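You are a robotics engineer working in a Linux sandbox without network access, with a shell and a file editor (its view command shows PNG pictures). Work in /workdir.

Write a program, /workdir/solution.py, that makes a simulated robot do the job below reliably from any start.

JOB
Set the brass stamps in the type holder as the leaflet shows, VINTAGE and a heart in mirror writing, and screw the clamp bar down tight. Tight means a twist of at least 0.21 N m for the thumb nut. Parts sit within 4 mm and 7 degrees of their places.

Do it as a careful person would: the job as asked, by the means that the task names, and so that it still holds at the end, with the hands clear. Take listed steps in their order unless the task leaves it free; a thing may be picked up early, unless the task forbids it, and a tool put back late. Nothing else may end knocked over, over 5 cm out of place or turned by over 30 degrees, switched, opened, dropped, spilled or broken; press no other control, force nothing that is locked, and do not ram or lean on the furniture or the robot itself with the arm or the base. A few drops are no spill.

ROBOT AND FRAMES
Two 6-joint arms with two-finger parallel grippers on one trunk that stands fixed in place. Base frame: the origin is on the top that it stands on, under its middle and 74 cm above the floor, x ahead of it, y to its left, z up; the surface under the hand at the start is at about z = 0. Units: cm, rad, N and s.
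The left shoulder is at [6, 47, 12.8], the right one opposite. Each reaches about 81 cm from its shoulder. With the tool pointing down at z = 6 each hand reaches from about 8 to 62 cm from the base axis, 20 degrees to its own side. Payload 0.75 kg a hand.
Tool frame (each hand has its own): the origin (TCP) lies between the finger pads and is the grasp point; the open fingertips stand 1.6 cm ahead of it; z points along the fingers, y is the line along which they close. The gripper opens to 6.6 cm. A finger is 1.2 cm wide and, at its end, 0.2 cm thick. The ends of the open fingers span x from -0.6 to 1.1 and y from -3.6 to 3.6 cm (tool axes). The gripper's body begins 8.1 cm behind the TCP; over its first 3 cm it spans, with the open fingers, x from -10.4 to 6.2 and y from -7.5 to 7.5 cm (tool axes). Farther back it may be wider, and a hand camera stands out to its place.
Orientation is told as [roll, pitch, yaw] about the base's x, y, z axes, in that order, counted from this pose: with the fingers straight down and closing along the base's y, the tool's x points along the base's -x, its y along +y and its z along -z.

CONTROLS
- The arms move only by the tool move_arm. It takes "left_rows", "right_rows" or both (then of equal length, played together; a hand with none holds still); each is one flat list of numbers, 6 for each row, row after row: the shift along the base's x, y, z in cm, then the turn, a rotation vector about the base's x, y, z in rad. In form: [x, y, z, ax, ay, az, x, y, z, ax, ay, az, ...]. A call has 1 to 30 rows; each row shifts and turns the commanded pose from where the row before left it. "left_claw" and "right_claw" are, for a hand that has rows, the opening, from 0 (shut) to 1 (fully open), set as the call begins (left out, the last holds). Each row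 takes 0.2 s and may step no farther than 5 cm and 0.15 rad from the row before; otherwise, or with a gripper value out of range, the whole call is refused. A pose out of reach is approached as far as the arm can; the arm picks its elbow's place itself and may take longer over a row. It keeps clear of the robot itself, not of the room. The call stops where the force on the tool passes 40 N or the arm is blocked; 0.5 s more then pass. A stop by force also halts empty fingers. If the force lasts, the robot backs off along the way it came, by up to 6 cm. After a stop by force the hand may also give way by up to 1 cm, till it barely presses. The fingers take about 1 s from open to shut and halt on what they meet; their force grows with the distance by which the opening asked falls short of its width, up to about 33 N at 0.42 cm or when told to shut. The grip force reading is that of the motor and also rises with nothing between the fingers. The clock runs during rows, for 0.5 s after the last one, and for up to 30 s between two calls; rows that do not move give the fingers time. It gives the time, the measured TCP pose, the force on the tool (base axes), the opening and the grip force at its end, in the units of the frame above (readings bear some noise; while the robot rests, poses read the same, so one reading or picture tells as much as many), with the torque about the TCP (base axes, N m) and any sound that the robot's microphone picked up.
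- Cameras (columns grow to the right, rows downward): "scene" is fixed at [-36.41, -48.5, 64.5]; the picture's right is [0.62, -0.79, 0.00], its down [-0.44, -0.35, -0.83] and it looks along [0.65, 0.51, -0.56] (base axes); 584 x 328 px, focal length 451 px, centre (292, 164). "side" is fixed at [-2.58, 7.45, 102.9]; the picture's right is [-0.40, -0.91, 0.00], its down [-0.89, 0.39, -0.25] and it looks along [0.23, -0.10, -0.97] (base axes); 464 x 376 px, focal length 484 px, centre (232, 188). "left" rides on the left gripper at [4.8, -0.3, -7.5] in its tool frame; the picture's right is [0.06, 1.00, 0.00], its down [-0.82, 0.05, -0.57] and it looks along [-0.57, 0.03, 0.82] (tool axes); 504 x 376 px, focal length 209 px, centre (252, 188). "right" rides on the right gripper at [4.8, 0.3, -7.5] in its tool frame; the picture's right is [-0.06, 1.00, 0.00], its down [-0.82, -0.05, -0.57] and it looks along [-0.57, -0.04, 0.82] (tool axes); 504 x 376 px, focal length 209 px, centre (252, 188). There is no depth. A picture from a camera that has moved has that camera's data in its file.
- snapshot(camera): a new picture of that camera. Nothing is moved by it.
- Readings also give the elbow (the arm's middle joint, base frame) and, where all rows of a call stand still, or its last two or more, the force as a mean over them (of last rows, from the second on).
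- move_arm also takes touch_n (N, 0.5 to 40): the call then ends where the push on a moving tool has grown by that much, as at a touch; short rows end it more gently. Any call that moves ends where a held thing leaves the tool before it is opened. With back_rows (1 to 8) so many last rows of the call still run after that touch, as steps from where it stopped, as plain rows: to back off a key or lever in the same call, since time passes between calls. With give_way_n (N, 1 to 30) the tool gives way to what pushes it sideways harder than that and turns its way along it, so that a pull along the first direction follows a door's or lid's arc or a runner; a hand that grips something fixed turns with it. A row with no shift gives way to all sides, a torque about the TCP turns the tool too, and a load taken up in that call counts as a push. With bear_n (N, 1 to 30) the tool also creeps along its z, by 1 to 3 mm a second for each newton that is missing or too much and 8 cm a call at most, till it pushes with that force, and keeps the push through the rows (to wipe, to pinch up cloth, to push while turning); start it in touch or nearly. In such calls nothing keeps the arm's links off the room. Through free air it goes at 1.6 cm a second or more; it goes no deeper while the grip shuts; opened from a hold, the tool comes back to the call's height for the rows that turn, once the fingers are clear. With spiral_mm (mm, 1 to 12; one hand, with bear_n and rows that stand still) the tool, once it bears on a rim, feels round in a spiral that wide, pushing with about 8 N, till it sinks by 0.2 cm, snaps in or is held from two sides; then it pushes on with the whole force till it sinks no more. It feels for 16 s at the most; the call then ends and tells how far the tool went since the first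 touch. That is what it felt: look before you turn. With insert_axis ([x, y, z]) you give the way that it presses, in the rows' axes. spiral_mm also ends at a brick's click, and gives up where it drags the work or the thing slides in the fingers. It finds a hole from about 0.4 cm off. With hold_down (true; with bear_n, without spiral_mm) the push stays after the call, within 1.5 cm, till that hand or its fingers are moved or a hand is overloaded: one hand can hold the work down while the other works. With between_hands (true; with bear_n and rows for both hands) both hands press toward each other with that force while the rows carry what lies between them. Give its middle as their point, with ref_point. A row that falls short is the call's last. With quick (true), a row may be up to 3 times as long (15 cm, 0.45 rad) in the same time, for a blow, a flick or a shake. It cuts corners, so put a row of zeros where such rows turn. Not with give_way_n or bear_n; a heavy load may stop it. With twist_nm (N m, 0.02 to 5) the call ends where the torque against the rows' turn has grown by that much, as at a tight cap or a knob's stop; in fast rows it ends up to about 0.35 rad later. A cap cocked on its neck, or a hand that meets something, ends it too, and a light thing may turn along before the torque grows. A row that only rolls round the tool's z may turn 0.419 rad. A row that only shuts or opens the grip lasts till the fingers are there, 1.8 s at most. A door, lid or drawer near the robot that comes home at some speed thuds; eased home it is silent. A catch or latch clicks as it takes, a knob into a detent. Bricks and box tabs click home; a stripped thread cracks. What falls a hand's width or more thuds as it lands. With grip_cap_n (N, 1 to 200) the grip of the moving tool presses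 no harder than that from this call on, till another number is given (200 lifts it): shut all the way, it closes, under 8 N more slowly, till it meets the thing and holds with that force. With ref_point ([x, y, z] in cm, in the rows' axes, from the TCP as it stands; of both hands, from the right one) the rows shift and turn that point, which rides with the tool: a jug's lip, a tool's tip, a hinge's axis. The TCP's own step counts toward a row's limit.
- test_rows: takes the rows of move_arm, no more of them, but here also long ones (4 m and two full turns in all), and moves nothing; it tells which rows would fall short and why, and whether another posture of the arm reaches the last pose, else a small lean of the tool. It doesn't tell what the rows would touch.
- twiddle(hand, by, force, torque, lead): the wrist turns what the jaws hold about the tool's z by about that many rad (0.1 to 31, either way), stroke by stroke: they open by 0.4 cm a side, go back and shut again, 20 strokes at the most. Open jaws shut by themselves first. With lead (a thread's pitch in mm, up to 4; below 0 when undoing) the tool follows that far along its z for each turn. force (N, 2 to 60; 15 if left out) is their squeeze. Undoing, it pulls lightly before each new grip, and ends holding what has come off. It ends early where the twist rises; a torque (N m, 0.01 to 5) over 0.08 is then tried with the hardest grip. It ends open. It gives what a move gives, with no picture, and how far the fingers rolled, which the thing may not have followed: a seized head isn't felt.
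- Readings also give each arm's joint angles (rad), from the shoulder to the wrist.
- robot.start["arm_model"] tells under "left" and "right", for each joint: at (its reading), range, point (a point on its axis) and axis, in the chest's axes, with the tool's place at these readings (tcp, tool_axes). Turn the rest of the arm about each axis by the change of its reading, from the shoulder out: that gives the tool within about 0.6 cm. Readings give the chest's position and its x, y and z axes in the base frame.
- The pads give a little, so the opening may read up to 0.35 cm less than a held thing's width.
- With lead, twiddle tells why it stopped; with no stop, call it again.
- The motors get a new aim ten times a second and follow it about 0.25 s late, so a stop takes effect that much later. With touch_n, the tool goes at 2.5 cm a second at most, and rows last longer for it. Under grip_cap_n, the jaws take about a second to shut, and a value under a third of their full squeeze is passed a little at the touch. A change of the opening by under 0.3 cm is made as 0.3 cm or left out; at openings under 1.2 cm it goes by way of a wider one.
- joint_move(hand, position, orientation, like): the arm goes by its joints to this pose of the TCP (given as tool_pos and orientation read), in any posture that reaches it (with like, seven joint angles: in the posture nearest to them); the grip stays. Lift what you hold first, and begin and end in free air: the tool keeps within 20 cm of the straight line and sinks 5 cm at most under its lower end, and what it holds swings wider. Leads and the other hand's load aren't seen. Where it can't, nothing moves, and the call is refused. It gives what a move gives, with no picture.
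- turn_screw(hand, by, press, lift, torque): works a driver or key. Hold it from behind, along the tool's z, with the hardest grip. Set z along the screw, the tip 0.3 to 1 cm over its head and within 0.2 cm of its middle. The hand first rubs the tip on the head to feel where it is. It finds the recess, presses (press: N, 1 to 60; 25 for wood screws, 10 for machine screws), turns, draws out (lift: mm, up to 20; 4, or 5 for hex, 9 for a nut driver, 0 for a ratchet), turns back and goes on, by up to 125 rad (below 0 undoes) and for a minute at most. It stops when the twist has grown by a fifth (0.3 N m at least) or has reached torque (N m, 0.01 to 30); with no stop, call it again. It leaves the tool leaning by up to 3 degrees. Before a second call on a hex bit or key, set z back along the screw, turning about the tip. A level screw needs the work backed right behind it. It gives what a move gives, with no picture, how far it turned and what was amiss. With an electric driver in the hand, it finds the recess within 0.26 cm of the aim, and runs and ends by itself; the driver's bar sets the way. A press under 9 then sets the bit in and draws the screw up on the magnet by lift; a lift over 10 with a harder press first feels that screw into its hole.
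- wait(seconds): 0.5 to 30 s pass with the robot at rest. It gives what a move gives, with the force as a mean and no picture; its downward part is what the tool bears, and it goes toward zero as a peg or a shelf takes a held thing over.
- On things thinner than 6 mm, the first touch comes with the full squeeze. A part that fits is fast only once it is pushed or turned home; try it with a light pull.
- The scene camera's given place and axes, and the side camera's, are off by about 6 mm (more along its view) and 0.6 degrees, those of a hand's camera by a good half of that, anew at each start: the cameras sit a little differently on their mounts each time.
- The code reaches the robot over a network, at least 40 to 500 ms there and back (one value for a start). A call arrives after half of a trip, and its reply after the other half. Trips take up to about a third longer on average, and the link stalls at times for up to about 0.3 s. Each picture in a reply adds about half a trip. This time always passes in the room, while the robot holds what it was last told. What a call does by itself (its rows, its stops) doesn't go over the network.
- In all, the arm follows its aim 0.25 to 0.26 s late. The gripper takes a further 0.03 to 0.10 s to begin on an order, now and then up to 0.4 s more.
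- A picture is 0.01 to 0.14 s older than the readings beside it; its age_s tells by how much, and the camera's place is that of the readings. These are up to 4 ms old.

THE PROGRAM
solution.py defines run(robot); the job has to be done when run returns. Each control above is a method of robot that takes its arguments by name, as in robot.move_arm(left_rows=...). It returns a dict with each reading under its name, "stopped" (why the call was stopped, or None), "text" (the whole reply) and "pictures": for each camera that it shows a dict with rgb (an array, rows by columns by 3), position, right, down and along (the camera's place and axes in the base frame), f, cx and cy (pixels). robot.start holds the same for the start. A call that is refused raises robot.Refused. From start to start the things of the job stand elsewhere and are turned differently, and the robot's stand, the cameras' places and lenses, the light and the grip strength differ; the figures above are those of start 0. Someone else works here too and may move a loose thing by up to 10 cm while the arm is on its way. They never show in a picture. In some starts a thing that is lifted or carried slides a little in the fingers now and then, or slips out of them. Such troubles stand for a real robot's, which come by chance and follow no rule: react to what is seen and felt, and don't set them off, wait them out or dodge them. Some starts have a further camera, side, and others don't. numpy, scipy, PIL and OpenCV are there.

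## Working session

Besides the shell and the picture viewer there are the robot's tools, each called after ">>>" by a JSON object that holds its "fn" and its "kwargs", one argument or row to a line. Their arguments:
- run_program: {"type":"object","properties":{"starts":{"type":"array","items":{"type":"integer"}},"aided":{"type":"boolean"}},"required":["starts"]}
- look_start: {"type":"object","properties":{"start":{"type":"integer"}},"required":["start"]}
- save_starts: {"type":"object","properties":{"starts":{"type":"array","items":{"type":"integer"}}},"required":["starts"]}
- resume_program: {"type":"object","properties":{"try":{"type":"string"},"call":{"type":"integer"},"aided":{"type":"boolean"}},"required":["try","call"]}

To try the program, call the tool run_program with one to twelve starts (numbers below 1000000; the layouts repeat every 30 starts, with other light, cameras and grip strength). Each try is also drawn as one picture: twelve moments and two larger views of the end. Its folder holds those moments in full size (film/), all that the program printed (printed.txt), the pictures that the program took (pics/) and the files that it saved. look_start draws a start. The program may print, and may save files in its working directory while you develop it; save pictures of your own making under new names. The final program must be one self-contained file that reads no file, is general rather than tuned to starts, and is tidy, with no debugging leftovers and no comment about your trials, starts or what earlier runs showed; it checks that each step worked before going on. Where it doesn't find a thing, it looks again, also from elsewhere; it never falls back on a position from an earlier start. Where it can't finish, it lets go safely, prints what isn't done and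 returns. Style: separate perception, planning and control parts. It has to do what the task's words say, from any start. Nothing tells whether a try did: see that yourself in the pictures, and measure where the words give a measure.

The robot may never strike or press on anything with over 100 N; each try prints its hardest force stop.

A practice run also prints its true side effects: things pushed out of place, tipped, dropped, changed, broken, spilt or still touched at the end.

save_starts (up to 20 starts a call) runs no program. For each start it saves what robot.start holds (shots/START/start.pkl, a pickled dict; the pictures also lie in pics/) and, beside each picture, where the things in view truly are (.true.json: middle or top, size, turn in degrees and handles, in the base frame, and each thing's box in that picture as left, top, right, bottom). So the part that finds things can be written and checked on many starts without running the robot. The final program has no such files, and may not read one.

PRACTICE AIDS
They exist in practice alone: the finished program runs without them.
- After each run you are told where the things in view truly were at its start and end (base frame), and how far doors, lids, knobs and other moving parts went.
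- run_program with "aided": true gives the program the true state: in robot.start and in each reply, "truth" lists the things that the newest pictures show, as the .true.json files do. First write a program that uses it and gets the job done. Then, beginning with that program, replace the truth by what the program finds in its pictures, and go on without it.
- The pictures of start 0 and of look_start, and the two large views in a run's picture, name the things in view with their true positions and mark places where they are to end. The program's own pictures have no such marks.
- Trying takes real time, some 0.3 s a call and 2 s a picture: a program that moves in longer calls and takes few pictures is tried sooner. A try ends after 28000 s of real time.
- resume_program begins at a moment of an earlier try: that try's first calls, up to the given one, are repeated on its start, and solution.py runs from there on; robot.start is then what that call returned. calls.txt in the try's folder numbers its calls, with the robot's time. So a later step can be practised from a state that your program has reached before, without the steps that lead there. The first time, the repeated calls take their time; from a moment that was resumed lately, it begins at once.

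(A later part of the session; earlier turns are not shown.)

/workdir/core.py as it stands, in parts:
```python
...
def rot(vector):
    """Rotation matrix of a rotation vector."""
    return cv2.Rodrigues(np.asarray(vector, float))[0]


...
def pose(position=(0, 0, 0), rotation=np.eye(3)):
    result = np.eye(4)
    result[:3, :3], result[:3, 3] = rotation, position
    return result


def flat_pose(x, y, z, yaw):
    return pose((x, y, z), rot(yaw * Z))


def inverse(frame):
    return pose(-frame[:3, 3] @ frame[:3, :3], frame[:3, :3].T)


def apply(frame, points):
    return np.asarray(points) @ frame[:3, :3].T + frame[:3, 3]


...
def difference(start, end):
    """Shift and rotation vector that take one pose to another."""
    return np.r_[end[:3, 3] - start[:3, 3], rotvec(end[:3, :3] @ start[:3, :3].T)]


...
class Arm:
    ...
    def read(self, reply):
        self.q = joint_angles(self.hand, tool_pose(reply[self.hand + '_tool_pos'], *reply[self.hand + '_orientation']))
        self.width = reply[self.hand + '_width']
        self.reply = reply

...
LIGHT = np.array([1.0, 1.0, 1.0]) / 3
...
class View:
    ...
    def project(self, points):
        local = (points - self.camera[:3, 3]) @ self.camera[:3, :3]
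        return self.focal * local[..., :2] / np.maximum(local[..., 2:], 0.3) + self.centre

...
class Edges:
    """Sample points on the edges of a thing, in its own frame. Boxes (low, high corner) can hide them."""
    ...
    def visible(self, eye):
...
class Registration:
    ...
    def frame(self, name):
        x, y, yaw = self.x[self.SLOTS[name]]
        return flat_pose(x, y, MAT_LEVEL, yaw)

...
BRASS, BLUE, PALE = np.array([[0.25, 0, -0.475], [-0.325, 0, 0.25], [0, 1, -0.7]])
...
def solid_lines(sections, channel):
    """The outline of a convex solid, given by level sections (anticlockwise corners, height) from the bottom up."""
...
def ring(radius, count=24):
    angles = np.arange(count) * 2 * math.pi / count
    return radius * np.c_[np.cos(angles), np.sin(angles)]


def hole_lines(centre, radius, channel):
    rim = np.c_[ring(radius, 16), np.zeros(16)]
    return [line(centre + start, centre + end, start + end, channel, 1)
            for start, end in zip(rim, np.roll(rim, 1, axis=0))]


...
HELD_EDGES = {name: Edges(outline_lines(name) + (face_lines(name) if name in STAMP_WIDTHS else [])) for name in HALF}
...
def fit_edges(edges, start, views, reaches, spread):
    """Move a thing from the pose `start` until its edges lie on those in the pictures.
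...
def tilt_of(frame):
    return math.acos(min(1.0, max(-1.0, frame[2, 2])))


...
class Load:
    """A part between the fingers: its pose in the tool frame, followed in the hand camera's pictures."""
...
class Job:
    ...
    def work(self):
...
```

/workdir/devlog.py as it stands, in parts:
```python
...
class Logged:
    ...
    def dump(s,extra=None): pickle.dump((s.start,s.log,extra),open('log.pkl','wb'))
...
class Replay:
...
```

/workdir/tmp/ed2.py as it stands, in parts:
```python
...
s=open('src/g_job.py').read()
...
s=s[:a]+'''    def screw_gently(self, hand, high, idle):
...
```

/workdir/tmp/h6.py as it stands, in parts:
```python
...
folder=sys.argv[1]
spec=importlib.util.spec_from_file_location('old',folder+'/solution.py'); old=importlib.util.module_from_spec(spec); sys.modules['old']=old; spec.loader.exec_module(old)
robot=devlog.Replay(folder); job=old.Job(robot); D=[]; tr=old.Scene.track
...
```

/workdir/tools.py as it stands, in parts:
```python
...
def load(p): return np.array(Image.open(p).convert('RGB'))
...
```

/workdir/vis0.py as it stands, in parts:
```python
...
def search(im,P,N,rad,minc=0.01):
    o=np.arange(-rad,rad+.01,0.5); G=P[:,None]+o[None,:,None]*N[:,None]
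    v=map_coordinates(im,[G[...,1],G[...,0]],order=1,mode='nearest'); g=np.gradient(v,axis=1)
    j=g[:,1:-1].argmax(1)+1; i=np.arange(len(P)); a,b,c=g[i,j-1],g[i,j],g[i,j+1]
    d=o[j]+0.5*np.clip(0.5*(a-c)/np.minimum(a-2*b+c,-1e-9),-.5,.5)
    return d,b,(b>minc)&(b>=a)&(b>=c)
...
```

```bash
cd /workdir && cat > tmp/h13.py <<'EOF'
import glob,re,pickle,sys,os,numpy as np; sys.path.insert(0,'/workdir')
from core import *
np.set_printoptions(precision=2,suppress=True,linewidth=200,sign=' ',floatmode='fixed')
for f in sorted(glob.glob(sys.argv[1]+'/trace.txt')):
    t=open(f).read(); d=os.path.dirname(f); blk=t.split('PICK nut')[-1]; side=blk.split()[0]
    n=int(re.findall(r'(\d+) +lined',blk)[-1]); e=int(re.findall(r'(\d+) +check nut',blk)[0])
    start,log,_=pickle.load(open(d+'/log.pkl','rb')); s=d[5:8]+d[14:]+' '+[a for a,b in re.findall(r'gently (\S+) (\S+)',blk) if float(b)>.1][0]
    Z_=[float(x.split()[2]) for x in re.findall(r'stroke \S+ Tz \S+ w \S+ \[([^\]]*)\]',blk)[:3]]+[0]
    for i in range(n,e):
        if log[i][0]=='snapshot':
            T={x['name']:x for x in log[i][2].get('truth') or []}
            if 'thumb nut' not in T or 'type holder' not in T: s+=' | ?'; continue
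            H=flat_pose(*T['type holder']['centre'],np.radians(T['type holder']['yaw'])); p=np.array(T['thumb nut']['centre'])
            s+=' | r %.2f z %.1f t %2d tz %.2f F %4.1f'%(np.linalg.norm((apply(inverse(H),p)-[-5.5,0,0])[:2]),p[2],T['thumb nut']['tilt'],Z_.pop(0),log[i-1][2][side+'_wrist_force'][2])
    print(s[:-17])
EOF
./py tmp/h13.py 'runs/0[34][901]*'; awk '$1>=137 && $1<=246' runs/041_start451/trace.txt | grep -v "lined\|lower\|release" | cut -c1-150 | tail -32
```

```text
030268 29.8 | r 0.00 z 4.6 t 
030269 33.7 | r 0.00 z 4.7 t 
030274 30.2 | r 0.09 z 4.6 t 
030275 30.0 | r 0.05 z 4.6 t 
030293 35.4 | r 0.04 z 4.7 t 
030323 30.3 | r 0.04 z 4.6 t 
031270 30.0 | r 0.00 z 4.6 t 
031271 30.0 | r 0.10 z 4.6 t 
031277 31.2 | r 0.07 z 4.6 t 
031323 35.7 | r 0.04 z 4.7 t 
039419 30.0 | r 0.00 z 4.7 t  0 tz 5.04 F -1.1 | r 0.00 z 4.6 t  0 tz 5.02 F  1.5 | r 0.10 z 4.6 t  0 tz 4.97 F  2.4 | r 0.10 z 4.6 t 
039432 30.3 | r 0.08 z 4.7 t  0 tz 4.80 F -0.6 | r 0.08 z 4.6 t  0 tz 4.76 F -0.1 | r 0.08 z 4.6 t  0 tz 4.72 F  2.3 | r 0.08 z 4.6 t 
039433 30.3 | r 0.00 z 4.7 t  0 tz 4.73 F  0.0 | r 0.00 z 4.6 t  0 tz 4.70 F  1.3 | r 0.00 z 4.6 t  0 tz 4.66 F  1.1 | r 0.00 z 4.6 t 
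039434 30.0 | r 0.00 z 4.7 t  0 tz 4.89 F  3.8 | r 0.00 z 4.6 t  0 tz 4.84 F  0.8 | r 0.00 z 4.6 t  0 tz 4.79 F  1.1 | r 0.00 z 4.6 t 
039435 30.0 | r 0.00 z 4.7 t  0 tz 4.82 F  2.1 | r 0.00 z 4.6 t  0 tz 4.79 F  0.0 | r 0.10 z 4.6 t  0 tz 4.74 F -1.4 | r 0.10 z 4.6 t 
039436 30.4 | r 0.00 z 4.7 t  0 tz 4.81 F -2.8 | r 0.00 z 4.6 t  0 tz 4.78 F -0.6 | r 0.00 z 4.6 t  0 tz 4.73 F  1.6 | r 0.00 z 4.6 t 
039437 30.0 | r 0.01 z 4.7 t  0 tz 4.86 F -4.2 | r 0.01 z 4.6 t  0 tz 4.78 F  9.8 | r 0.10 z 4.6 t  0 tz 4.75 F  3.0 | r 0.10 z 4.6 t 
039438 30.0 | r 0.04 z 4.7 t  0 tz 4.88 F  0.1 | r 0.04 z 4.6 t  0 tz 4.89 F  0.6 | r 0.04 z 4.6 t  0 tz 4.85 F  2.1 | r 0.04 z 4.6 t 
039443 29.9 | r 0.08 z 4.6 t  0 tz 4.82 F  0.3 | r 0.08 z 4.6 t  0 tz 4.79 F -0.7 | r 0.08 z 4.6 t  0 tz 4.75 F  0.6 | r 0.08 z 4.6 t 
039449 30.1 | r 0.00 z 4.7 t  0 tz 4.59 F  0.7 | r 0.00 z 4.6 t  0 tz 4.58 F  0.6 | r 0.00 z 4.6 t  0 tz 4.50 F  2.6 | r 0.00 z 4.6 t 
040419 30.2 | r 0.00 z 4.7 t  0 tz 4.73 F -1.6 | r 0.00 z 4.6 t  0 tz 4.69 F  2.6 | r 0.00 z 4.6 t  0 tz 4.64 F  0.3 | r 0.00 z 4.6 t 
040433 30.5 | r 0.00 z 4.7 t  0 tz 4.74 F -1.1 | r 0.00 z 4.6 t  0 tz 4.69 F  1.6 | r 0.00 z 4.6 t  0 tz 4.64 F  0.6 | r 0.00 z 4.6 t 
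040439 30.4 | r 0.00 z 4.7 t  0 tz 4.65 F -0.9 | r 0.00 z 4.6 t  0 tz 4.60 F -1.5 | r 0.00 z 4.6 t  0 tz 4.58 F  1.3 | r 0.00 z 4.6 t 
040440 30.0 | r 0.00 z 4.7 t  0 tz 4.98 F  0.7 | r 0.00 z 4.6 t  0 tz 4.90 F -0.4 | r 0.00 z 4.6 t  0 tz 4.86 F -2.8 | r 0.00 z 4.6 t 
040441 30.5 | r 0.10 z 4.7 t  0 tz 4.65 F -1.9 | r 0.10 z 4.6 t  0 tz 4.62 F  0.1 | r 0.10 z 4.6 t  0 tz 4.60 F  0.8 | r 0.10 z 4.6 t 
040442 30.0 | r 0.00 z 4.7 t  0 tz 5.01 F -2.5 | r 0.00 z 4.6 t  0 tz 4.97 F -1.4 | r 0.00 z 4.6 t  0 tz 4.94 F  0.1 | r 0.00 z 4.6 t 
040444 30.3 | r 0.00 z 4.7 t  0 tz 4.85 F  2.7 | r 0.00 z 4.6 t  0 tz 4.80 F  5.3 | r 0.00 z 4.6 t  0 tz 4.78 F -5.9 | r 0.00 z 4.6 t 
040445 30.3 | r 0.00 z 4.7 t  0 tz 4.89 F -1.8 | r 0.00 z 4.6 t  0 tz 4.86 F  2.5 | r 0.00 z 4.6 t  0 tz 4.80 F  0.2 | r 0.00 z 4.6 t 
040446 30.4 | r 0.00 z 4.7 t  0 tz 4.85 F -1.2 | r 0.10 z 4.6 t  0 tz 4.81 F  1.9 | r 0.10 z 4.6 t  0 tz 4.76 F  1.5 | r 0.10 z 4.6 t 
040447 31.8 | r 0.39 z 4.8 t  4 tz 4.54 F -1.6 | r 0.01 z 4.7 t  0 tz 4.49 F  4.3 | r 0.01 z 4.6 t  0 tz 4.51 F  0.5 | r 0.01 z 4.6 t 
040448 30.4 | r 0.00 z 4.7 t  0 tz 4.93 F -1.6 | r 0.00 z 4.6 t  0 tz 4.92 F -2.1 | r 0.00 z 4.6 t  0 tz 4.85 F  0.7 | r 0.00 z 4.6 t 
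040449 30.1 | r 0.00 z 4.7 t  0 tz 4.62 F -0.5 | r 0.00 z 4.6 t  0 tz 4.58 F  2.1 | r 0.00 z 4.6 t  0 tz 4.54 F  0.4 | r 0.00 z 4.6 t 
041450 30.0 | r 0.00 z 4.7 t  0 tz 4.60 F -2.2 | r 0.00 z 4.6 t  0 tz 4.55 F  1.1 | r 0.00 z 4.6 t  0 tz 4.53 F  3.8 | r 0.00 z 4.6 t 
041451 29.9 | r 0.00 z 4.7 t  0 tz 4.70 F  1.7 | r 0.00 z 4.6 t  0 tz 4.66 F -0.3 | r 0.00 z 4.6 t  0 tz 4.64 F -0.5 | r 0.00 z 4.6 t 
041452 30.0 | r 0.00 z 4.7 t  0 tz 4.73 F -0.8 | r 0.00 z 4.6 t  0 tz 4.71 F  0.4 | r 0.00 z 4.6 t  0 tz 4.66 F  1.2 | r 0.00 z 4.6 t 
041453 31.6 | r 0.07 z 4.7 t  0 tz 5.00 F -1.5 | r 0.07 z 4.6 t  0 tz 4.96 F  1.1 | r 0.07 z 4.6 t  0 tz 4.92 F  1.3 | r 0.07 z 4.6 t 
041454 29.8 | r 0.09 z 4.7 t  0 tz 4.76 F  0.9 | r 0.09 z 4.6 t  0 tz 4.74 F  0.1 | r 0.09 z 4.6 t  0 tz 4.67 F  1.6 | r 0.09 z 4.6 t 
041455 33.5 | r 0.09 z 4.8 t  5 tz 4.96 F  2.2 | r 0.10 z 4.7 t  0 tz 4.93 F  5.9 | r 0.10 z 4.6 t  0 tz 4.86 F  2.4 | r 0.06 z 4.7 t 
041456 34.4 | r 0.14 z 4.8 t  5 tz 5.00 F -0.5 | r 0.10 z 4.8 t  4 tz 4.98 F  1.3 | r 0.00 z 4.7 t  0 tz 4.87 F  2.9 | r 0.00 z 4.7 t 
041457 35.4 | r 0.07 z 4.8 t  5 tz 4.88 F -0.1 | r 0.07 z 4.8 t  5 tz 4.92 F  4.9 | r 0.07 z 4.8 t  5 tz 4.92 F  6.4 | r 0.07 z 4.7 t 
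041458 29.9 | r 0.13 z 4.7 t  0 tz 4.73 F  0.6 | r 0.13 z 4.6 t  0 tz 4.73 F -0.4 | r 0.13 z 4.6 t  0 tz 4.66 F -0.2 | r 0.13 z 4.6 t 
041459 30.0 | r 0.02 z 4.7 t  0 tz 4.90 F -2.5 | r 0.02 z 4.6 t  0 tz 4.84 F -2.5 | r 0.02 z 4.6 t  0 tz 4.83 F  2.5 | r 0.02 z 4.6 t 
041460 30.4 | r 0.00 z 4.7 t  0 tz 5.11 F  0.8 | r 0.00 z 4.6 t  0 tz 5.08 F  1.6 | r 0.00 z 4.6 t  0 tz 4.99 F  1.1 | r 0.00 z 4.6 t 
041461 30.4 | r 0.00 z 4.7 t  0 tz 4.61 F -1.2 | r 0.00 z 4.6 t  0 tz 4.56 F  1.1 | r 0.00 z 4.6 t  0 tz 4.54 F  2.2 | r 0.00 z 4.6 t 
 137 !!!! Setback: the right arm was stopped: stopped in row 15 (right hand): the held thing left the tool; the commanded pose is now the measured one
 140       track True [-0.01  0.24 -0.  ]
 147 inspected [29.92 -0.02  2.27] sought [] unknown []
 147 PICK V right [27.43 -4.64  2.3 ] yaw 103 tilt 0 lean 0 open 4.0 cost 0.0 -> seat
 155    held [ 0.29 -0.    1.54] want [0.27 0.   1.6 ] w 2.11 f 32.8
 157       in hand True fit [ 0.05 -0.01 -0.1 ] sup 0.96  
 160       in hand True fit [ 0.04 -0.03 -0.13] sup 0.89  
 165    check V [14.06 -0.04  2.53] yaw 1 tilt 0 | true [14.   -0.04] z 2.58 yaw 0 tilt 0
 165 PICK I right [ 17.61 -25.91   2.3 ] yaw -26 tilt 0 lean 0 open 4.0 cost 0.0 -> seat
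 173    held [-0.14 -0.    1.5 ] want [-0.08  0.    1.6 ] w 2.08 f 32.8
 175       in hand True fit [0.12 0.   0.11] sup 0.83  
 178       in hand True fit [0.06 0.   0.05] sup 0.84  
 189    check I [12.46 -0.04  2.53] yaw 0 tilt 0 | true [12.4  -0.02] z 2.58 yaw 180 tilt 0
 189 PICK N right [ 11.35 -12.64   2.33] yaw -68 tilt 0 lean 0 open 4.0 cost 0.1 -> seat
 197    held [0.2  0.   1.66] want [0.22 0.   1.6 ] w 2.11 f 32.9
 199       in hand True fit [0.13 0.03 0.59] sup 0.90  
 202       in hand True fit [ 0.1  -0.05  0.5 ] sup 0.85  
 207    check N [10.9  -0.04  2.53] yaw -0 tilt 0 | true [10.9  -0.09] z 2.58 yaw 0 tilt 0
 207 PICK T right [ 36.18 -24.19   2.31] yaw 1 tilt 0 lean 0 open 4.0 cost 0.1 -> seat
 216    held [ 0.41 -0.    1.41] want [0.37 0.   1.6 ] w 2.1 f 32.9
 218       in hand True fit [ 0.01  0.23 -1.12] sup 0.98 SLID [ 0.01  0.23 -1.12] 
 221       in hand True fit [ 0.01 -0.02 -0.13] sup 0.87  
 231    check T [ 9.11 -0.02  2.53] yaw 0 tilt 0 | true [ 9.1  -0.06] z 2.58 yaw 0 tilt 0
 231 PICK A right [ 15.98 -32.5    2.3 ] yaw 27 tilt 0 lean 0 open 4.0 cost 0.4 -> seat
 240    held [ 0.27 -0.    1.62] want [0.27 0.   1.6 ] w 2.06 f 33.0
 242       in hand True fit [ 0.02  0.09 -0.09] sup 0.64  wide 0.64
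 245       in hand True fit [ 0.06 -0.05  0.2 ] sup 0.53  wide 0.58
```

```bash
cd /workdir && head -22 runs/041_start451/trace.txt | cut -c1-170; for s in 041_start455 041_start456 041_start457 041_start453 040_start447 041_start460 041_start452; do echo $s; tac runs/$s/trace.txt | awk '{print} /PICK nut/{exit}' | tac | grep "PICK\|held\|in hand" | cut -c1-120; done; sed -n 288,316p src/d_parts.py
```

```text
  18 survey
  67 survey done: holder [20.14  0.7   1.12] yaw -89 tilt 0 sought ['T', 'A', 'bar', 'nut'] unknown [[38.0, 25.0], [30.0, 30.0], [37.0, -24.0], [16.0, -33.0]]
  76       track True [-0.05 -0.18  0.  ]
  77 inspected [37.76 24.86  0.92] sought ['T', 'A', 'nut'] unknown [[30.0, 30.0], [37.0, -24.0], [16.0, -33.0]]
  77       [37.28 24.78  1.45] yaw 69 tilt 22 | bar [-23.88  17.76   0.33] yaw 157 tilt 22 | true [-23.8   17.62] z 0.28 yaw 157 tilt 22
  86       track True [-0.06 -0.17  0.  ]
  87 inspected [29.83 29.54  0.8 ] sought ['T', 'A'] unknown [[37.0, -24.0], [16.0, -33.0]]
  87       [29.4  29.18  1.34] yaw -123 tilt 35 | nut [-28.61  10.14   0.22] yaw -35 tilt 35 | true [-28.33   9.8 ] z 0.18 yaw 49 tilt 32
  97 inspected [ 36.96 -23.99   1.52] sought ['A'] unknown [[16.0, -33.0]]
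  97       [ 36.18 -24.19   2.31] yaw 1 tilt 0 | T [24.93 15.56  1.19] yaw 89 tilt 0 | true [25.28 15.56] z 1.18 yaw 90 tilt 0
 106 inspected [ 16.25 -32.59   1.74] sought [] unknown []
 106       [ 15.98 -32.5    2.3 ] yaw 27 tilt 0 | A [32.71 -4.91  1.18] yaw 116 tilt 0 | true [33.12 -4.68] z 1.18 yaw 27 tilt 0
 107 PICK V left [33.33  4.85  2.29] yaw 176 tilt 0 lean 0 open 3.8 cost 0.2 -> [30.    0.    2.27] yaw 176 tilt 0
 119    held [ 0.27 -0.    1.18] want [0.27 0.   1.2 ] w 1.91 f 32.8
 121       in hand True fit [ 0.04 -0.02 -0.2 ] sup 0.98  
 123       in hand True fit [ 0.03 -0.02 -0.13] sup 0.97  
 124    release [0.42 9.84 1.16] yaw -95 tilt 0 F [0.7, -1.3, 1.8]
 127    check V [0.56 9.83 1.15] yaw -95 tilt 0 | true [0.77 9.79] z 1.18 yaw -95 tilt 0
 128 PICK V right [29.92 -0.02  2.27] yaw 176 tilt 0 lean 0 open 4.0 cost 0.1 -> seat
 136    held [ 0.26 -0.    1.21] want [0.27 0.   1.6 ] w 2.11 f 32.9
 137 !!!! Setback: the right arm was stopped: stopped in row 15 (right hand): the held thing left the tool; the commanded pose is now the measured one
 140       track True [-0.01  0.24 -0.  ]
041_start455
 424 PICK nut right [26.94 -0.99  1.72] yaw 58 tilt 0 lean 0 open 4.8 cost 0.2 -> seat
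 434    held [-0.04  0.    1.27] want [0.  0.  1.3] w 2.91 f 32.6
 436       in hand True fit [-0.03  0.2   7.54] sup 0.74 SLID [-0.03  0.2   7.54] 
 438       in hand True fit [ 0.01 -0.02  0.76] sup 0.72  
 441       in hand True fit [ 0.01 -0.02 -2.63] sup 0.81  
041_start456
 352 PICK nut left [22.88 18.72  1.75] yaw -59 tilt 0 lean 0 open 4.8 cost 0.1 -> seat
 363    held [ 0.02 -0.    1.21] want [0.  0.  1.3] w 2.91 f 26.4
 365       in hand True fit [-0.09  0.21  7.55] sup 0.67 SLID [-0.09  0.21  7.55] wide 0.67
 367       in hand True fit [-0.   -0.01 -1.59] sup 0.84  
 370       in hand True fit [-0.02  0.08 -0.89] sup 0.74  
041_start457
 339 PICK nut right [28.93 -0.94  1.72] yaw 56 tilt 0 lean 0 open 4.8 cost 0.2 -> seat
 355    held [-0.01 -0.    1.24] want [0.  0.  1.3] w 2.91 f 33.2
 357       in hand True fit [-0.01  0.12  9.23] sup 0.67 SLID [-0.01  0.12  9.23] wide 0.68
 359       in hand True fit [ 0.01 -0.01 -0.99] sup 0.70  wide 0.71
 362       in hand True fit [ 0.01 -0.   -3.7 ] sup 0.70 SLID [ 0.01 -0.   -3.69] wide 0.74
 364       in hand True fit [-0.02  0.05  0.27] sup 0.82  
041_start453
 409 PICK nut left [35.05 -1.06  1.72] yaw -58 tilt 0 lean 0 open 4.8 cost 0.9 -> seat
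 418    held [-0.13  0.    1.18] want [0.  0.  1.3] w 2.83 f 33.0
 420       in hand True fit [0.04 0.1  4.91] sup 0.86 SLID [0.04 0.1  4.91] 
 422       in hand True fit [ 0.01 -0.03 -0.68] sup 0.90  
 425       in hand True fit [-0.04  0.31 -0.86] sup 0.87 SLID [-0.04  0.31 -0.86] 
 426       in hand True fit [ 0.01 -0.02  0.04] sup 0.88  
040_start447
 530 PICK nut right [28.    0.06  1.72] yaw 66 tilt 0 lean 0 open 4.8 cost 0.2 -> seat
 540    held [-0.08  0.    1.08] want [0.  0.  1.3] w 2.82 f 33.6
 542       in hand True fit [-0.03  0.08  7.77] sup 0.72 SLID [-0.03  0.08  7.77] 
 544       in hand True fit [ 0.01 -0.01 -0.51] sup 0.78  
 547       in hand True fit [ 0.01 -0.   -0.91] sup 0.79  
041_start460
 378 PICK nut left [27.72 26.61  1.73] yaw -51 tilt 0 lean 0 open 4.8 cost 0.2 -> seat
 387    held [0.08 0.   1.35] want [0.  0.  1.3] w 2.83 f 23.6
 389       in hand True fit [-0.04  0.35  9.19] sup 0.83 SLID [-0.04  0.35  9.19] 
 391       in hand True fit [ 0.02 -0.03 -0.31] sup 0.92  
 394       in hand True fit [ 0.03 -0.06 -3.97] sup 0.74 SLID [ 0.03 -0.06 -3.97] 
 396       in hand True fit [-0.03  0.09  1.69] sup 0.76  
041_start452
 331 PICK nut left [40.6  28.83  1.25] yaw -86 tilt 30 lean 30 open 4.8 cost 0.3 -> seat
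 339    held [-0.04  0.    1.13] want [0.   0.   1.17] w 2.81 f 33.6
 341       in hand True fit [-0.05  0.11  7.31] sup 0.86 SLID [-0.05  0.11  7.31] 
 343       in hand True fit [ 0.   -0.   -1.24] sup 0.92  
 346       in hand True fit [ 0.02 -0.07 -6.  ] sup 0.77 SLID [ 0.02 -0.07 -6.  ] 
 348       in hand True fit [-0.01  0.02  0.37] sup 0.81  


def turn_to_letter(name, box, views):
    """Of the poses that fill about the same box, that which its outline and its letter bear out best, and a score."""
    body, middle, fits = HALF[name] - RELIEF / 2 * Z, pose(-RELIEF / 2 * Z), []
    flat, level = np.abs(box[2, :3]).max() > math.cos(0.02), box[2, 3] - height_of(name, box)
    for turn in BOX_TURNS:
        if np.abs(np.abs(turn) @ body - body).max() < 0.22:
            start = box @ middle @ pose(rotation=turn) @ inverse(middle)
            frame, support = fit_edges(OUTLINES[name], touching(name, start, level) if flat else start, views[:5],
                                       (0.3, 0.2, 0.1, 0.1), ON_FLAT if flat else ANY_POSE)
            fits.append((frame, support + 0.6 * (letter_evidence(name, frame, views) - 0.5)))
    return max(fits, key=lambda fit: fit[1])


def turn_to_hole(frame, views):
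    """The bar's pose with the upper face on top and the hole at the end where the pictures show it."""
    def hole_contrast(candidate):
        face = np.sign(candidate[:3, 2] @ (views[0].camera[:3, 3] - candidate[:3, 3])) * 0.5 * Z
        inner, outer = (blend(views, apply(candidate, np.c_[ring(radius), np.zeros(24)] + face + BAR_HOLE * X)[None])[0]
                        for radius in (0.25, 0.8))
        return np.nan_to_num(np.abs(inner - outer)).sum()

    if frame[2, 2] < 0:
        frame = frame @ pose(rotation=rot(math.pi * X))
    return max(frame, frame @ pose(rotation=rot(math.pi * Z)), key=hole_contrast)


def is_upright(frame):
```

```bash
cd /workdir && cat > tmp/h14.py <<'EOF'
import glob,re,pickle,sys,os,numpy as np
for f in sorted(glob.glob(sys.argv[1]+'/trace.txt')):
    t=open(f).read(); d=os.path.dirname(f); blk=t.split('PICK nut')[-1]; side=blk.split()[0]
    start,log,_=pickle.load(open(d+'/log.pkl','rb')); s=d[5:8]+d[14:]+' '+[a for a,b in re.findall(r'gently (\S+) (\S+)',blk) if float(b)>.1][0]+' w '+re.search(r' w (\S+)',blk).group(1).ljust(4)
    for n,fit,sup in re.findall(r'(\d+) +in hand \w+ fit \[([^\]]*)\] sup (\S+)',blk):
        T={x['name']:x for x in log[int(n)-1][2].get('truth') or []}
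        s+=' | %s fit %5.1f z %5.2f (%s) true %2s'%(n,float(fit.split()[2]),float(fit.split()[1]),sup,'%d'%T['thumb nut']['tilt'] if 'thumb nut' in T else '?')
    print(s)
EOF
./py tmp/h14.py 'runs/04[01]*'; ./py tmp/h14.py 'runs/039*'
```

```text
040419 30.2 w 2.89 | 467 fit   6.5 z  0.08 (0.78) true  1 | 469 fit  -0.7 z -0.03 (0.88) true  6 | 472 fit  -5.5 z -0.04 (0.70) true  6 | 474 fit   0.2 z  0.00 (0.71) true  0
040433 30.5 w 2.83 | 372 fit   5.7 z  0.09 (0.82) true  1 | 374 fit  -0.3 z -0.02 (0.90) true  5 | 377 fit  -4.6 z -0.03 (0.77) true  5 | 379 fit  -0.1 z -0.01 (0.79) true  1
040439 30.4 w 2.89 | 401 fit   5.9 z  0.16 (0.77) true  0 | 403 fit  -0.8 z -0.03 (0.89) true  6 | 406 fit  -2.2 z  0.01 (0.75) true  5
040440 30.0 w 2.83 | 403 fit   4.6 z  0.13 (0.81) true  1 | 405 fit  -0.1 z -0.02 (0.83) true  4 | 408 fit  -5.1 z -0.08 (0.75) true  4 | 410 fit   0.0 z -0.01 (0.78) true  1
040441 30.5 w 2.81 | 390 fit   6.5 z  0.09 (0.81) true  0 | 392 fit  -1.7 z -0.04 (0.88) true  6 | 395 fit  -3.5 z -0.01 (0.82) true  6 | 397 fit   0.1 z  0.01 (0.85) true  2
040442 30.0 w 2.83 | 362 fit   5.1 z  0.22 (0.79) true  0 | 364 fit  -0.6 z -0.02 (0.88) true  5 | 367 fit  -2.9 z -0.01 (0.71) true  5
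040444 30.3 w 2.85 | 378 fit   5.1 z  0.08 (0.79) true  0 | 380 fit   0.2 z -0.00 (0.85) true  5 | 383 fit  -5.4 z -0.07 (0.73) true  5 | 385 fit   0.1 z  0.01 (0.75) true  1
040445 30.3 w 2.88 | 379 fit   4.9 z  0.26 (0.84) true  0 | 381 fit  -1.6 z -0.02 (0.82) true  5 | 384 fit  -1.5 z  0.00 (0.83) true  4
040446 30.4 w 2.92 | 358 fit   8.1 z  0.14 (0.71) true  0 | 360 fit  -1.0 z  0.00 (0.85) true  8 | 363 fit  -7.3 z -0.06 (0.76) true  8 | 365 fit   8.3 z  0.05 (0.84) true  7 | 367 fit  -1.5 z -0.08 (0.81) true  1
040447 31.8 w 2.82 | 542 fit   7.8 z  0.08 (0.72) true  0 | 544 fit  -0.5 z -0.01 (0.78) true  8 | 547 fit  -0.9 z -0.00 (0.79) true  7
040448 30.4 w 2.91 | 391 fit   7.5 z  0.19 (0.73) true  1 | 393 fit  -1.3 z -0.02 (0.88) true  7 | 397 fit   0.2 z  0.11 (0.77) true  4
040449 30.1 w 2.9  | 326 fit   5.5 z  0.11 (0.72) true  0 | 328 fit  -0.7 z -0.03 (0.87) true  5 | 331 fit  -4.8 z -0.03 (0.76) true  5 | 333 fit   0.1 z  0.00 (0.78) true  0
041450 30.0 w 2.81 | 419 fit   7.0 z  0.13 (0.71) true  0 | 421 fit  -1.2 z -0.01 (0.89) true  7 | 424 fit  -5.9 z -0.02 (0.74) true  6 | 426 fit   0.3 z  0.01 (0.76) true  1
041451 29.9 w 2.9  | 428 fit   4.6 z  0.17 (0.66) true  4 | 430 fit  -2.2 z  0.00 (0.80) true  8 | 433 fit  -7.1 z -0.10 (0.73) true  7 | 435 fit  -0.4 z -0.02 (0.79) true  0
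041452 30.0 w 2.81 | 341 fit   7.3 z  0.11 (0.86) true  2 | 343 fit  -1.2 z -0.00 (0.92) true  5 | 346 fit  -6.0 z -0.07 (0.77) true  5 | 348 fit   0.4 z  0.02 (0.81) true  1
041453 31.6 w 2.83 | 420 fit   4.9 z  0.10 (0.86) true  0 | 422 fit  -0.7 z -0.03 (0.90) true  5 | 425 fit  -0.9 z  0.31 (0.87) true  0 | 426 fit   0.0 z -0.02 (0.88) true  0
041454 29.8 w 2.9  | 545 fit   8.2 z  0.02 (0.68) true  0 | 547 fit  -2.7 z  0.01 (0.85) true  8 | 550 fit  -5.6 z  0.02 (0.67) true  7 | 552 fit  -0.9 z -0.04 (0.68) true  1
041455 33.5 w 2.91 | 436 fit   7.5 z  0.20 (0.74) true  0 | 438 fit   0.8 z -0.02 (0.72) true  8 | 441 fit  -2.6 z -0.02 (0.81) true  8
041456 34.4 w 2.91 | 365 fit   7.5 z  0.21 (0.67) true  0 | 367 fit  -1.6 z -0.01 (0.84) true  7 | 370 fit  -0.9 z  0.08 (0.74) true  7
041457 35.4 w 2.91 | 357 fit   9.2 z  0.12 (0.67) true  0 | 359 fit  -1.0 z -0.01 (0.70) true 10 | 362 fit  -3.7 z -0.00 (0.70) true  8 | 364 fit   0.3 z  0.05 (0.82) true  5
041458 29.9 w 2.81 | 439 fit   6.1 z  0.12 (0.81) true  0 | 441 fit  -1.1 z -0.01 (0.88) true  6 | 444 fit  -3.3 z -0.02 (0.82) true  6
041459 30.0 w 2.89 | 430 fit   7.2 z  0.16 (0.71) true  0 | 432 fit  -0.7 z -0.02 (0.84) true  7 | 435 fit  -5.0 z -0.00 (0.82) true  7 | 437 fit   8.3 z  0.04 (0.95) true  5 | 439 fit  -0.2 z -0.01 (0.83) true  3
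041460 30.4 w 2.83 | 389 fit   9.2 z  0.35 (0.83) true  5 | 391 fit  -0.3 z -0.03 (0.92) true  5 | 394 fit  -4.0 z -0.06 (0.74) true  5 | 396 fit   1.7 z  0.09 (0.76) true  1
041461 30.4 w 2.9  | 436 fit   7.3 z -0.07 (0.89) true  2 | 438 fit  -1.6 z -0.01 (0.93) true  5 | 441 fit  -4.2 z -0.04 (0.81) true  4 | 443 fit   4.6 z  0.03 (0.87) true  5 | 445 fit   0.3 z  0.00 (0.81) true  0
039419 30.0 w 2.81 | 342 fit   6.7 z  0.15 (0.82) true  1 | 344 fit  -0.5 z -0.03 (0.89) true  6 | 347 fit  -5.1 z -0.01 (0.72) true  6 | 349 fit  -0.2 z  0.01 (0.73) true  1
039432 30.3 w 2.89 | 416 fit   3.9 z  0.06 (0.88) true  0 | 418 fit   0.1 z  0.01 (0.89) true  4 | 421 fit  -0.4 z  0.08 (0.76) true  4
039433 30.3 w 2.83 | 464 fit   6.1 z  0.09 (0.80) true  1 | 466 fit  -0.4 z -0.01 (0.90) true  6 | 469 fit  -5.2 z -0.04 (0.74) true  5 | 471 fit  -0.2 z  0.01 (0.77) true  1
039434 30.0 w 2.81 | 326 fit   6.1 z  0.13 (0.71) true  1 | 328 fit  -1.4 z -0.02 (0.89) true  5 | 331 fit  -6.2 z -0.08 (0.75) true  5 | 333 fit   0.1 z -0.00 (0.78) true  1
039435 30.0 w 2.82 | 393 fit   5.9 z  0.16 (0.77) true  1 | 395 fit  -0.8 z -0.03 (0.88) true  6 | 398 fit  -6.4 z -0.12 (0.75) true  5 | 400 fit  -0.7 z -0.02 (0.85) true  1
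039436 30.4 w 2.83 | 350 fit   6.5 z  0.12 (0.74) true  0 | 352 fit  -0.6 z -0.04 (0.83) true  6 | 355 fit  -4.0 z  0.01 (0.76) true  6 | 357 fit   0.1 z  0.03 (0.78) true  2
039437 30.0 w 2.81 | 343 fit   6.1 z  0.15 (0.71) true  0 | 345 fit  -1.1 z  0.00 (0.87) true  6 | 348 fit  -5.2 z -0.10 (0.76) true  5 | 350 fit  -0.5 z -0.05 (0.84) true  0
039438 30.0 w 2.82 | 366 fit   5.3 z  0.12 (0.78) true  0 | 368 fit  -0.1 z -0.02 (0.85) true  5 | 371 fit  -5.6 z -0.06 (0.85) true  5 | 373 fit   1.7 z  0.01 (0.81) true  2
039443 29.9 w 2.89 | 462 fit   9.0 z  0.12 (0.65) true  0 | 464 fit  -2.6 z -0.00 (0.78) true  9 | 467 fit  -2.7 z  0.10 (0.87) true  8 | 469 fit  -0.8 z  0.03 (0.83) true  7
039449 30.1 w 2.9  | 729 fit   5.0 z  0.01 (0.72) true  0 | 731 fit   0.4 z -0.03 (0.90) true  5 | 734 fit  -3.2 z -0.01 (0.74) true  5
```

```bash
cd /workdir && cat > tmp/h15.py <<'EOF'
"""collect in-hand views of the nut with true tilt"""
import sys,importlib.util,pickle,copy; sys.path.insert(0,'/workdir')
import devlog,numpy as np
for folder in sys.argv[1:]:
    spec=importlib.util.spec_from_file_location('old',folder+'/solution.py'); old=importlib.util.module_from_spec(spec); sys.modules['old']=old; spec.loader.exec_module(old)
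    robot=devlog.Replay(folder); job=old.Job(robot); D=[]; fo=old.Load.follow
    def follow(s,v):
        if s.name=='nut':
            if not hasattr(s,'first'): s.first=s.frame.copy()
            T={x['name']:x for x in robot.log[robot.i-1][2].get('truth') or []}
            D.append((robot.i,copy.deepcopy(s),copy.deepcopy(v),job.hand.tool,T.get('thumb nut')))
        return fo(s,v)
    old.Load.follow=follow
    old.Job.tighten=lambda s:1/0
    try: job.work()
    except Exception as e: print(repr(e))
    pickle.dump(D,open('/tmp/nut_%s.pkl'%folder.split('/')[1],'wb')); print(folder,len(D),flush=True)
EOF
(./py tmp/h15.py runs/040* > /tmp/o1 2>&1 & ./py tmp/h15.py runs/041* > /tmp/o2 2>&1; wait); cat /tmp/o1 /tmp/o2 | grep runs | tr '\n' ' '
cat > tmp/h16.py <<'EOF'
import sys,pickle,copy,glob; sys.path.insert(0,'/workdir')
import numpy as np, cv2
import core; sys.modules['old']=core
from core import *
rows=[]
for s in ('041_start456','040_start433','041_start450'):
    row=[]
    for i,L,v,tool,T in pickle.load(open('/tmp/nut_%s.pkl'%s,'rb'))[:3]:
        k=6; c=v.project(L.first[:3,3]).astype(int)-[50,40]; im=cv2.resize(np.clip(v.rgb[c[1]:c[1]+80,c[0]:c[0]+100]*1.3,0,255).astype(np.uint8),None,fx=k,fy=k,interpolation=cv2.INTER_CUBIC)
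        L.follow(v); E=HELD_EDGES['nut']
        for F,col in ((L.first,(0,255,0)),(L.frame,(255,0,255))):
            vis=E.visible(apply(inverse(F),v.camera[:3,3]))
            for p in v.project(apply(F,E.points[vis])): cv2.circle(im,tuple(int(x) for x in (p-c+.5)*k),2,col,-1)
        row.append(im)
    rows.append(np.hstack(row))
cv2.imwrite('tmp/ov.png',np.vstack(rows)[...,::-1])
EOF
./py tmp/h16.py
```

```text
runs/040_start419 6 runs/040_start433 4 runs/040_start439 3 runs/040_start440 4 runs/040_start441 6 runs/040_start442 3 runs/040_start444 4 runs/040_start445 3 runs/040_start446 5 runs/040_start447 5 runs/040_start448 3 runs/040_start449 6 runs/041_start450 6 runs/041_start451 4 runs/041_start452 4 runs/041_start453 6 runs/041_start454 4 runs/041_start455 5 runs/041_start456 3 runs/041_start457 6 runs/041_start458 5 runs/041_start459 5 runs/041_start460 4 runs/041_start461 5 
```

View /workdir/tmp/ov.png

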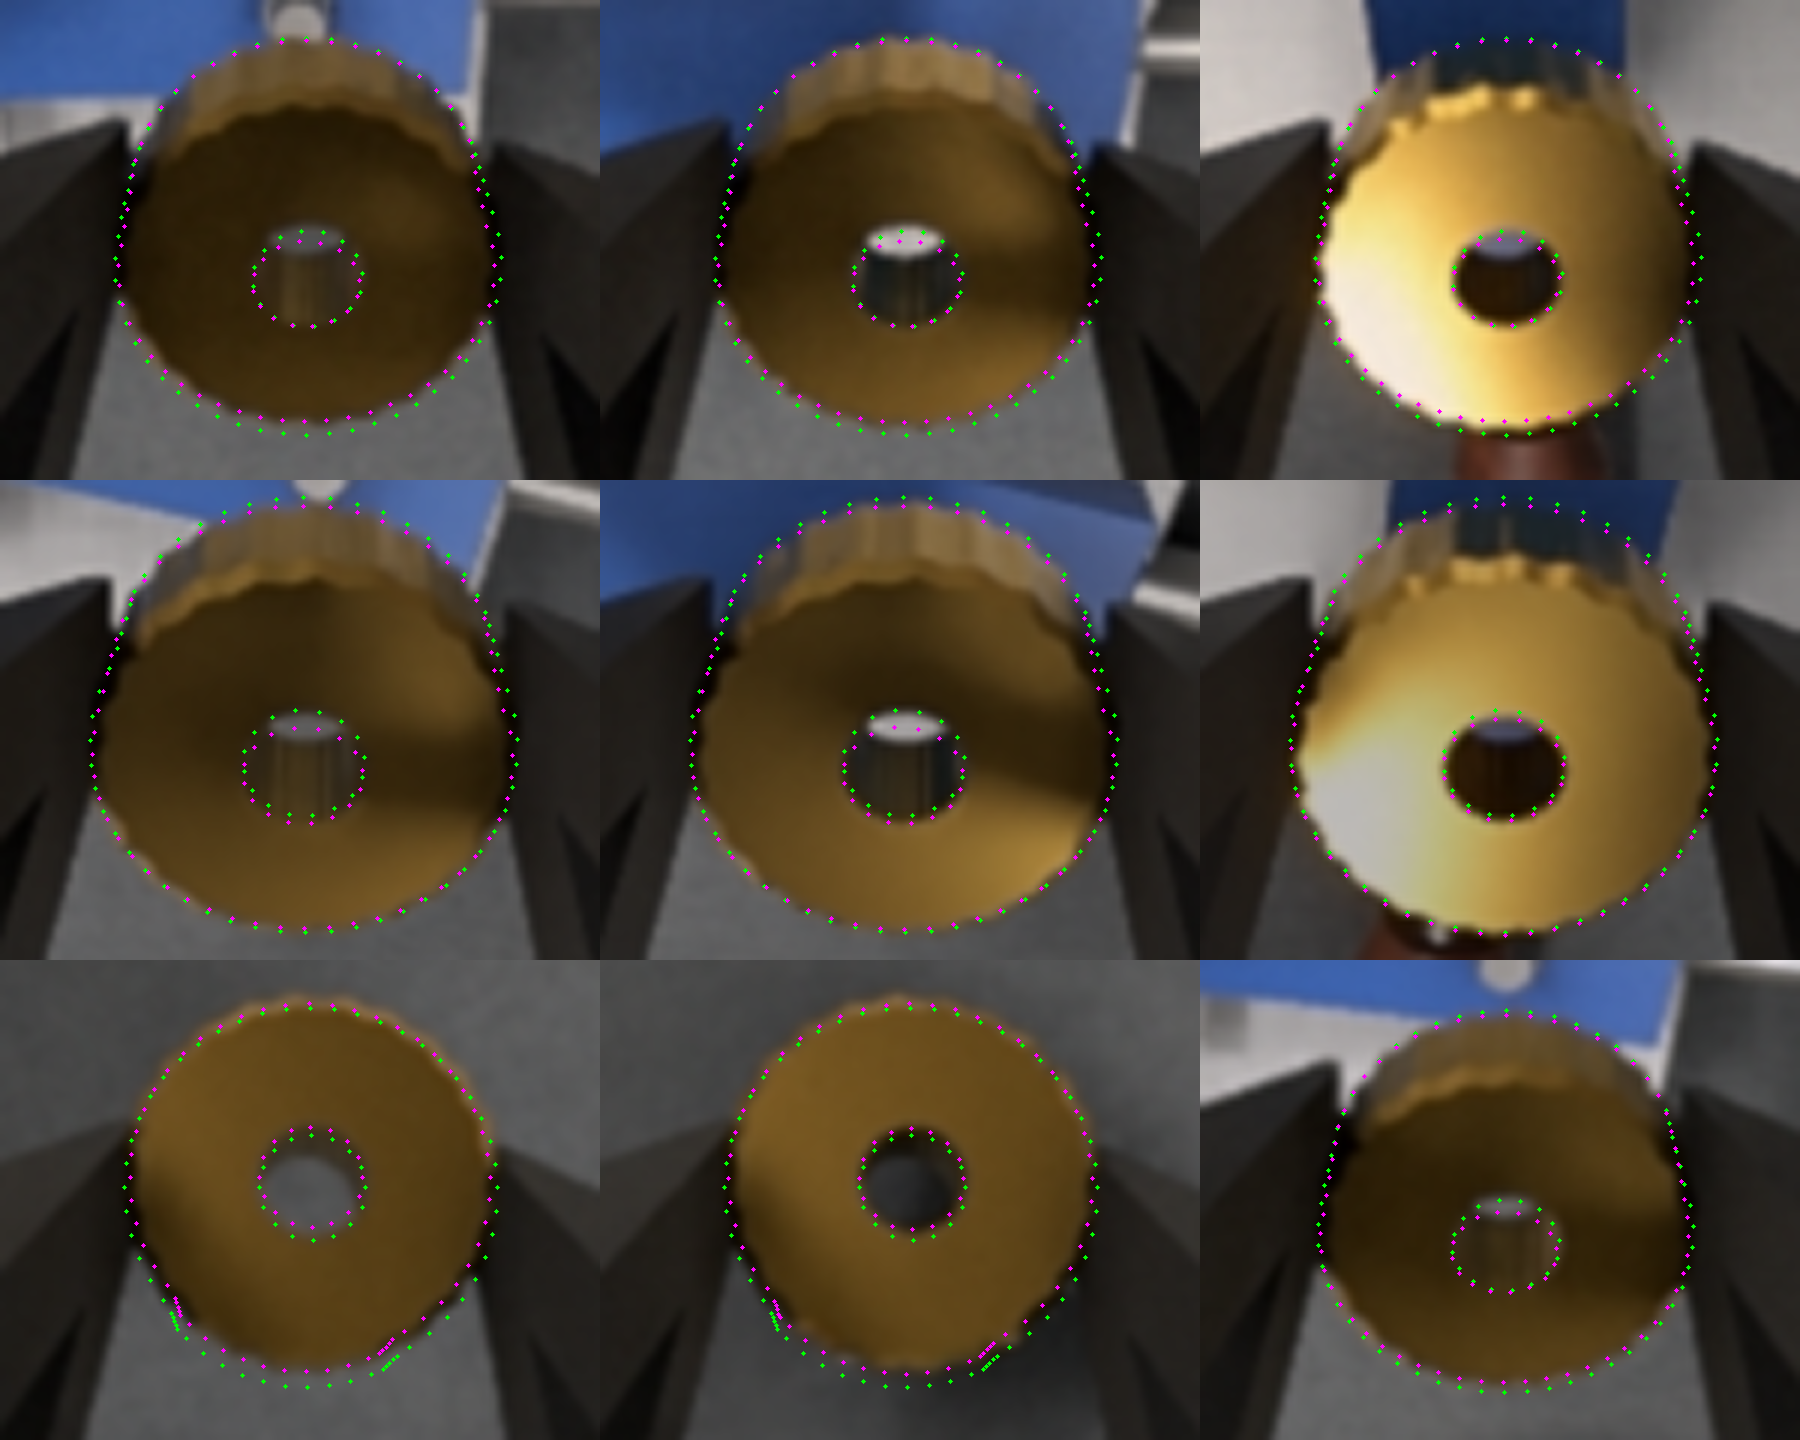

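```bash
cd /workdir && cat > tmp/h17.py <<'EOF'
import sys,pickle,copy,glob,itertools; sys.path.insert(0,'/workdir')
import numpy as np, cv2
np.set_printoptions(precision=2,suppress=True,linewidth=200,sign=' ',floatmode='fixed')
import core; sys.modules['old']=core
from core import *
D=[(f[9:-4],)+e for f in sorted(glob.glob('/tmp/nut_*.pkl')) for e in pickle.load(open(f,'rb')) if e[4]]
print(len(D))
def model(ch,hole,r,R=1.485,rim=0):
    secs=[(ring(R),z) for z in (-0.6,0.6)] if not ch else [(ring(R-ch),-.6),(ring(R),ch-.6),(ring(R),.6-ch),(ring(R-ch),.6)]
    L=solid_lines(secs,BRASS)
    if hole is not None: L+=hole_lines(0.6*Z,r,hole)
    return Edges(L)
def ev(E,verbose=False):
    HELD_EDGES['nut']=E; R=[]; cur=None
    for s,i,L,v,tool,T in D:
        if cur is None or not np.allclose(cur.first,L.first): cur=copy.deepcopy(L); cur.frame=L.first.copy()
        ok=cur.follow(v); sup=fit_edges(E,cur.frame,[v],(0.1,0.1),Load.SLIDING)[1]
        # true pitch in hand: the candidate nearest to the first frame which gives the true tilt
        ps=np.radians(np.arange(-20,20,.25)); err=[abs(np.degrees(tilt_of(tool@pose(rotation=rot(p*Y))@L.first))-T['tilt'])+0.15*abs(np.degrees(p)) for p in ps]
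        p=np.degrees(ps[np.argmin(err)]); d=difference(L.first,cur.frame)
        R.append((np.degrees(d[4])-p,d[0],d[2],sup,ok))
        if verbose and abs(R[-1][0])>2.5: print(s,i,'true',p,np.array(R[-1]))
    R=np.array(R); return 'pitch err med %5.2f mad %.2f p90 %.1f max %4.1f | x %5.2f z %5.2f sup %.2f min %.2f'%(np.median(R[:,0]),np.median(abs(R[:,0]-np.median(R[:,0]))),np.percentile(abs(R[:,0]),90),abs(R[:,0]).max(),*np.median(R[:,1:4],axis=0),R[:,3].min())
if __name__=='__main__':
  for ch,(hn,hole),r in itertools.product((0,0.1,0.15),(('light',LIGHT),('any',0*X),('none',None)),(0.43,)):
    print(ch,hn,r,ev(model(ch,hole,r)),flush=True)
EOF
./py tmp/h17.py
```

```text
109
0 light 0.43 pitch err med  4.93 mad 2.65 p90 8.1 max 15.3 | x -0.04 z  0.11 sup 0.79 min 0.58
0 any 0.43 pitch err med  0.49 mad 0.53 p90 3.6 max 15.4 | x -0.03 z  0.12 sup 0.87 min 0.58
0 none 0.43 pitch err med  1.61 mad 1.27 p90 4.8 max 21.7 | x -0.03 z  0.13 sup 0.90 min 0.41
0.1 light 0.43 pitch err med  1.28 mad 1.62 p90 5.8 max 14.3 | x  0.05 z -0.06 sup 0.78 min 0.64
0.1 any 0.43 pitch err med -0.38 mad 0.42 p90 3.4 max 14.2 | x  0.03 z -0.04 sup 0.90 min 0.67
0.1 none 0.43 pitch err med -0.98 mad 0.99 p90 6.5 max 12.5 | x  0.04 z -0.03 sup 0.90 min 0.48
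0.15 light 0.43 pitch err med  0.12 mad 0.92 p90 5.8 max 14.3 | x  0.10 z -0.15 sup 0.77 min 0.60
0.15 any 0.43 pitch err med -0.94 mad 0.49 p90 2.7 max 14.0 | x  0.07 z -0.09 sup 0.90 min 0.61
0.15 none 0.43 pitch err med -2.73 mad 1.44 p90 8.1 max 16.6 | x  0.08 z -0.09 sup 0.90 min 0.49
```

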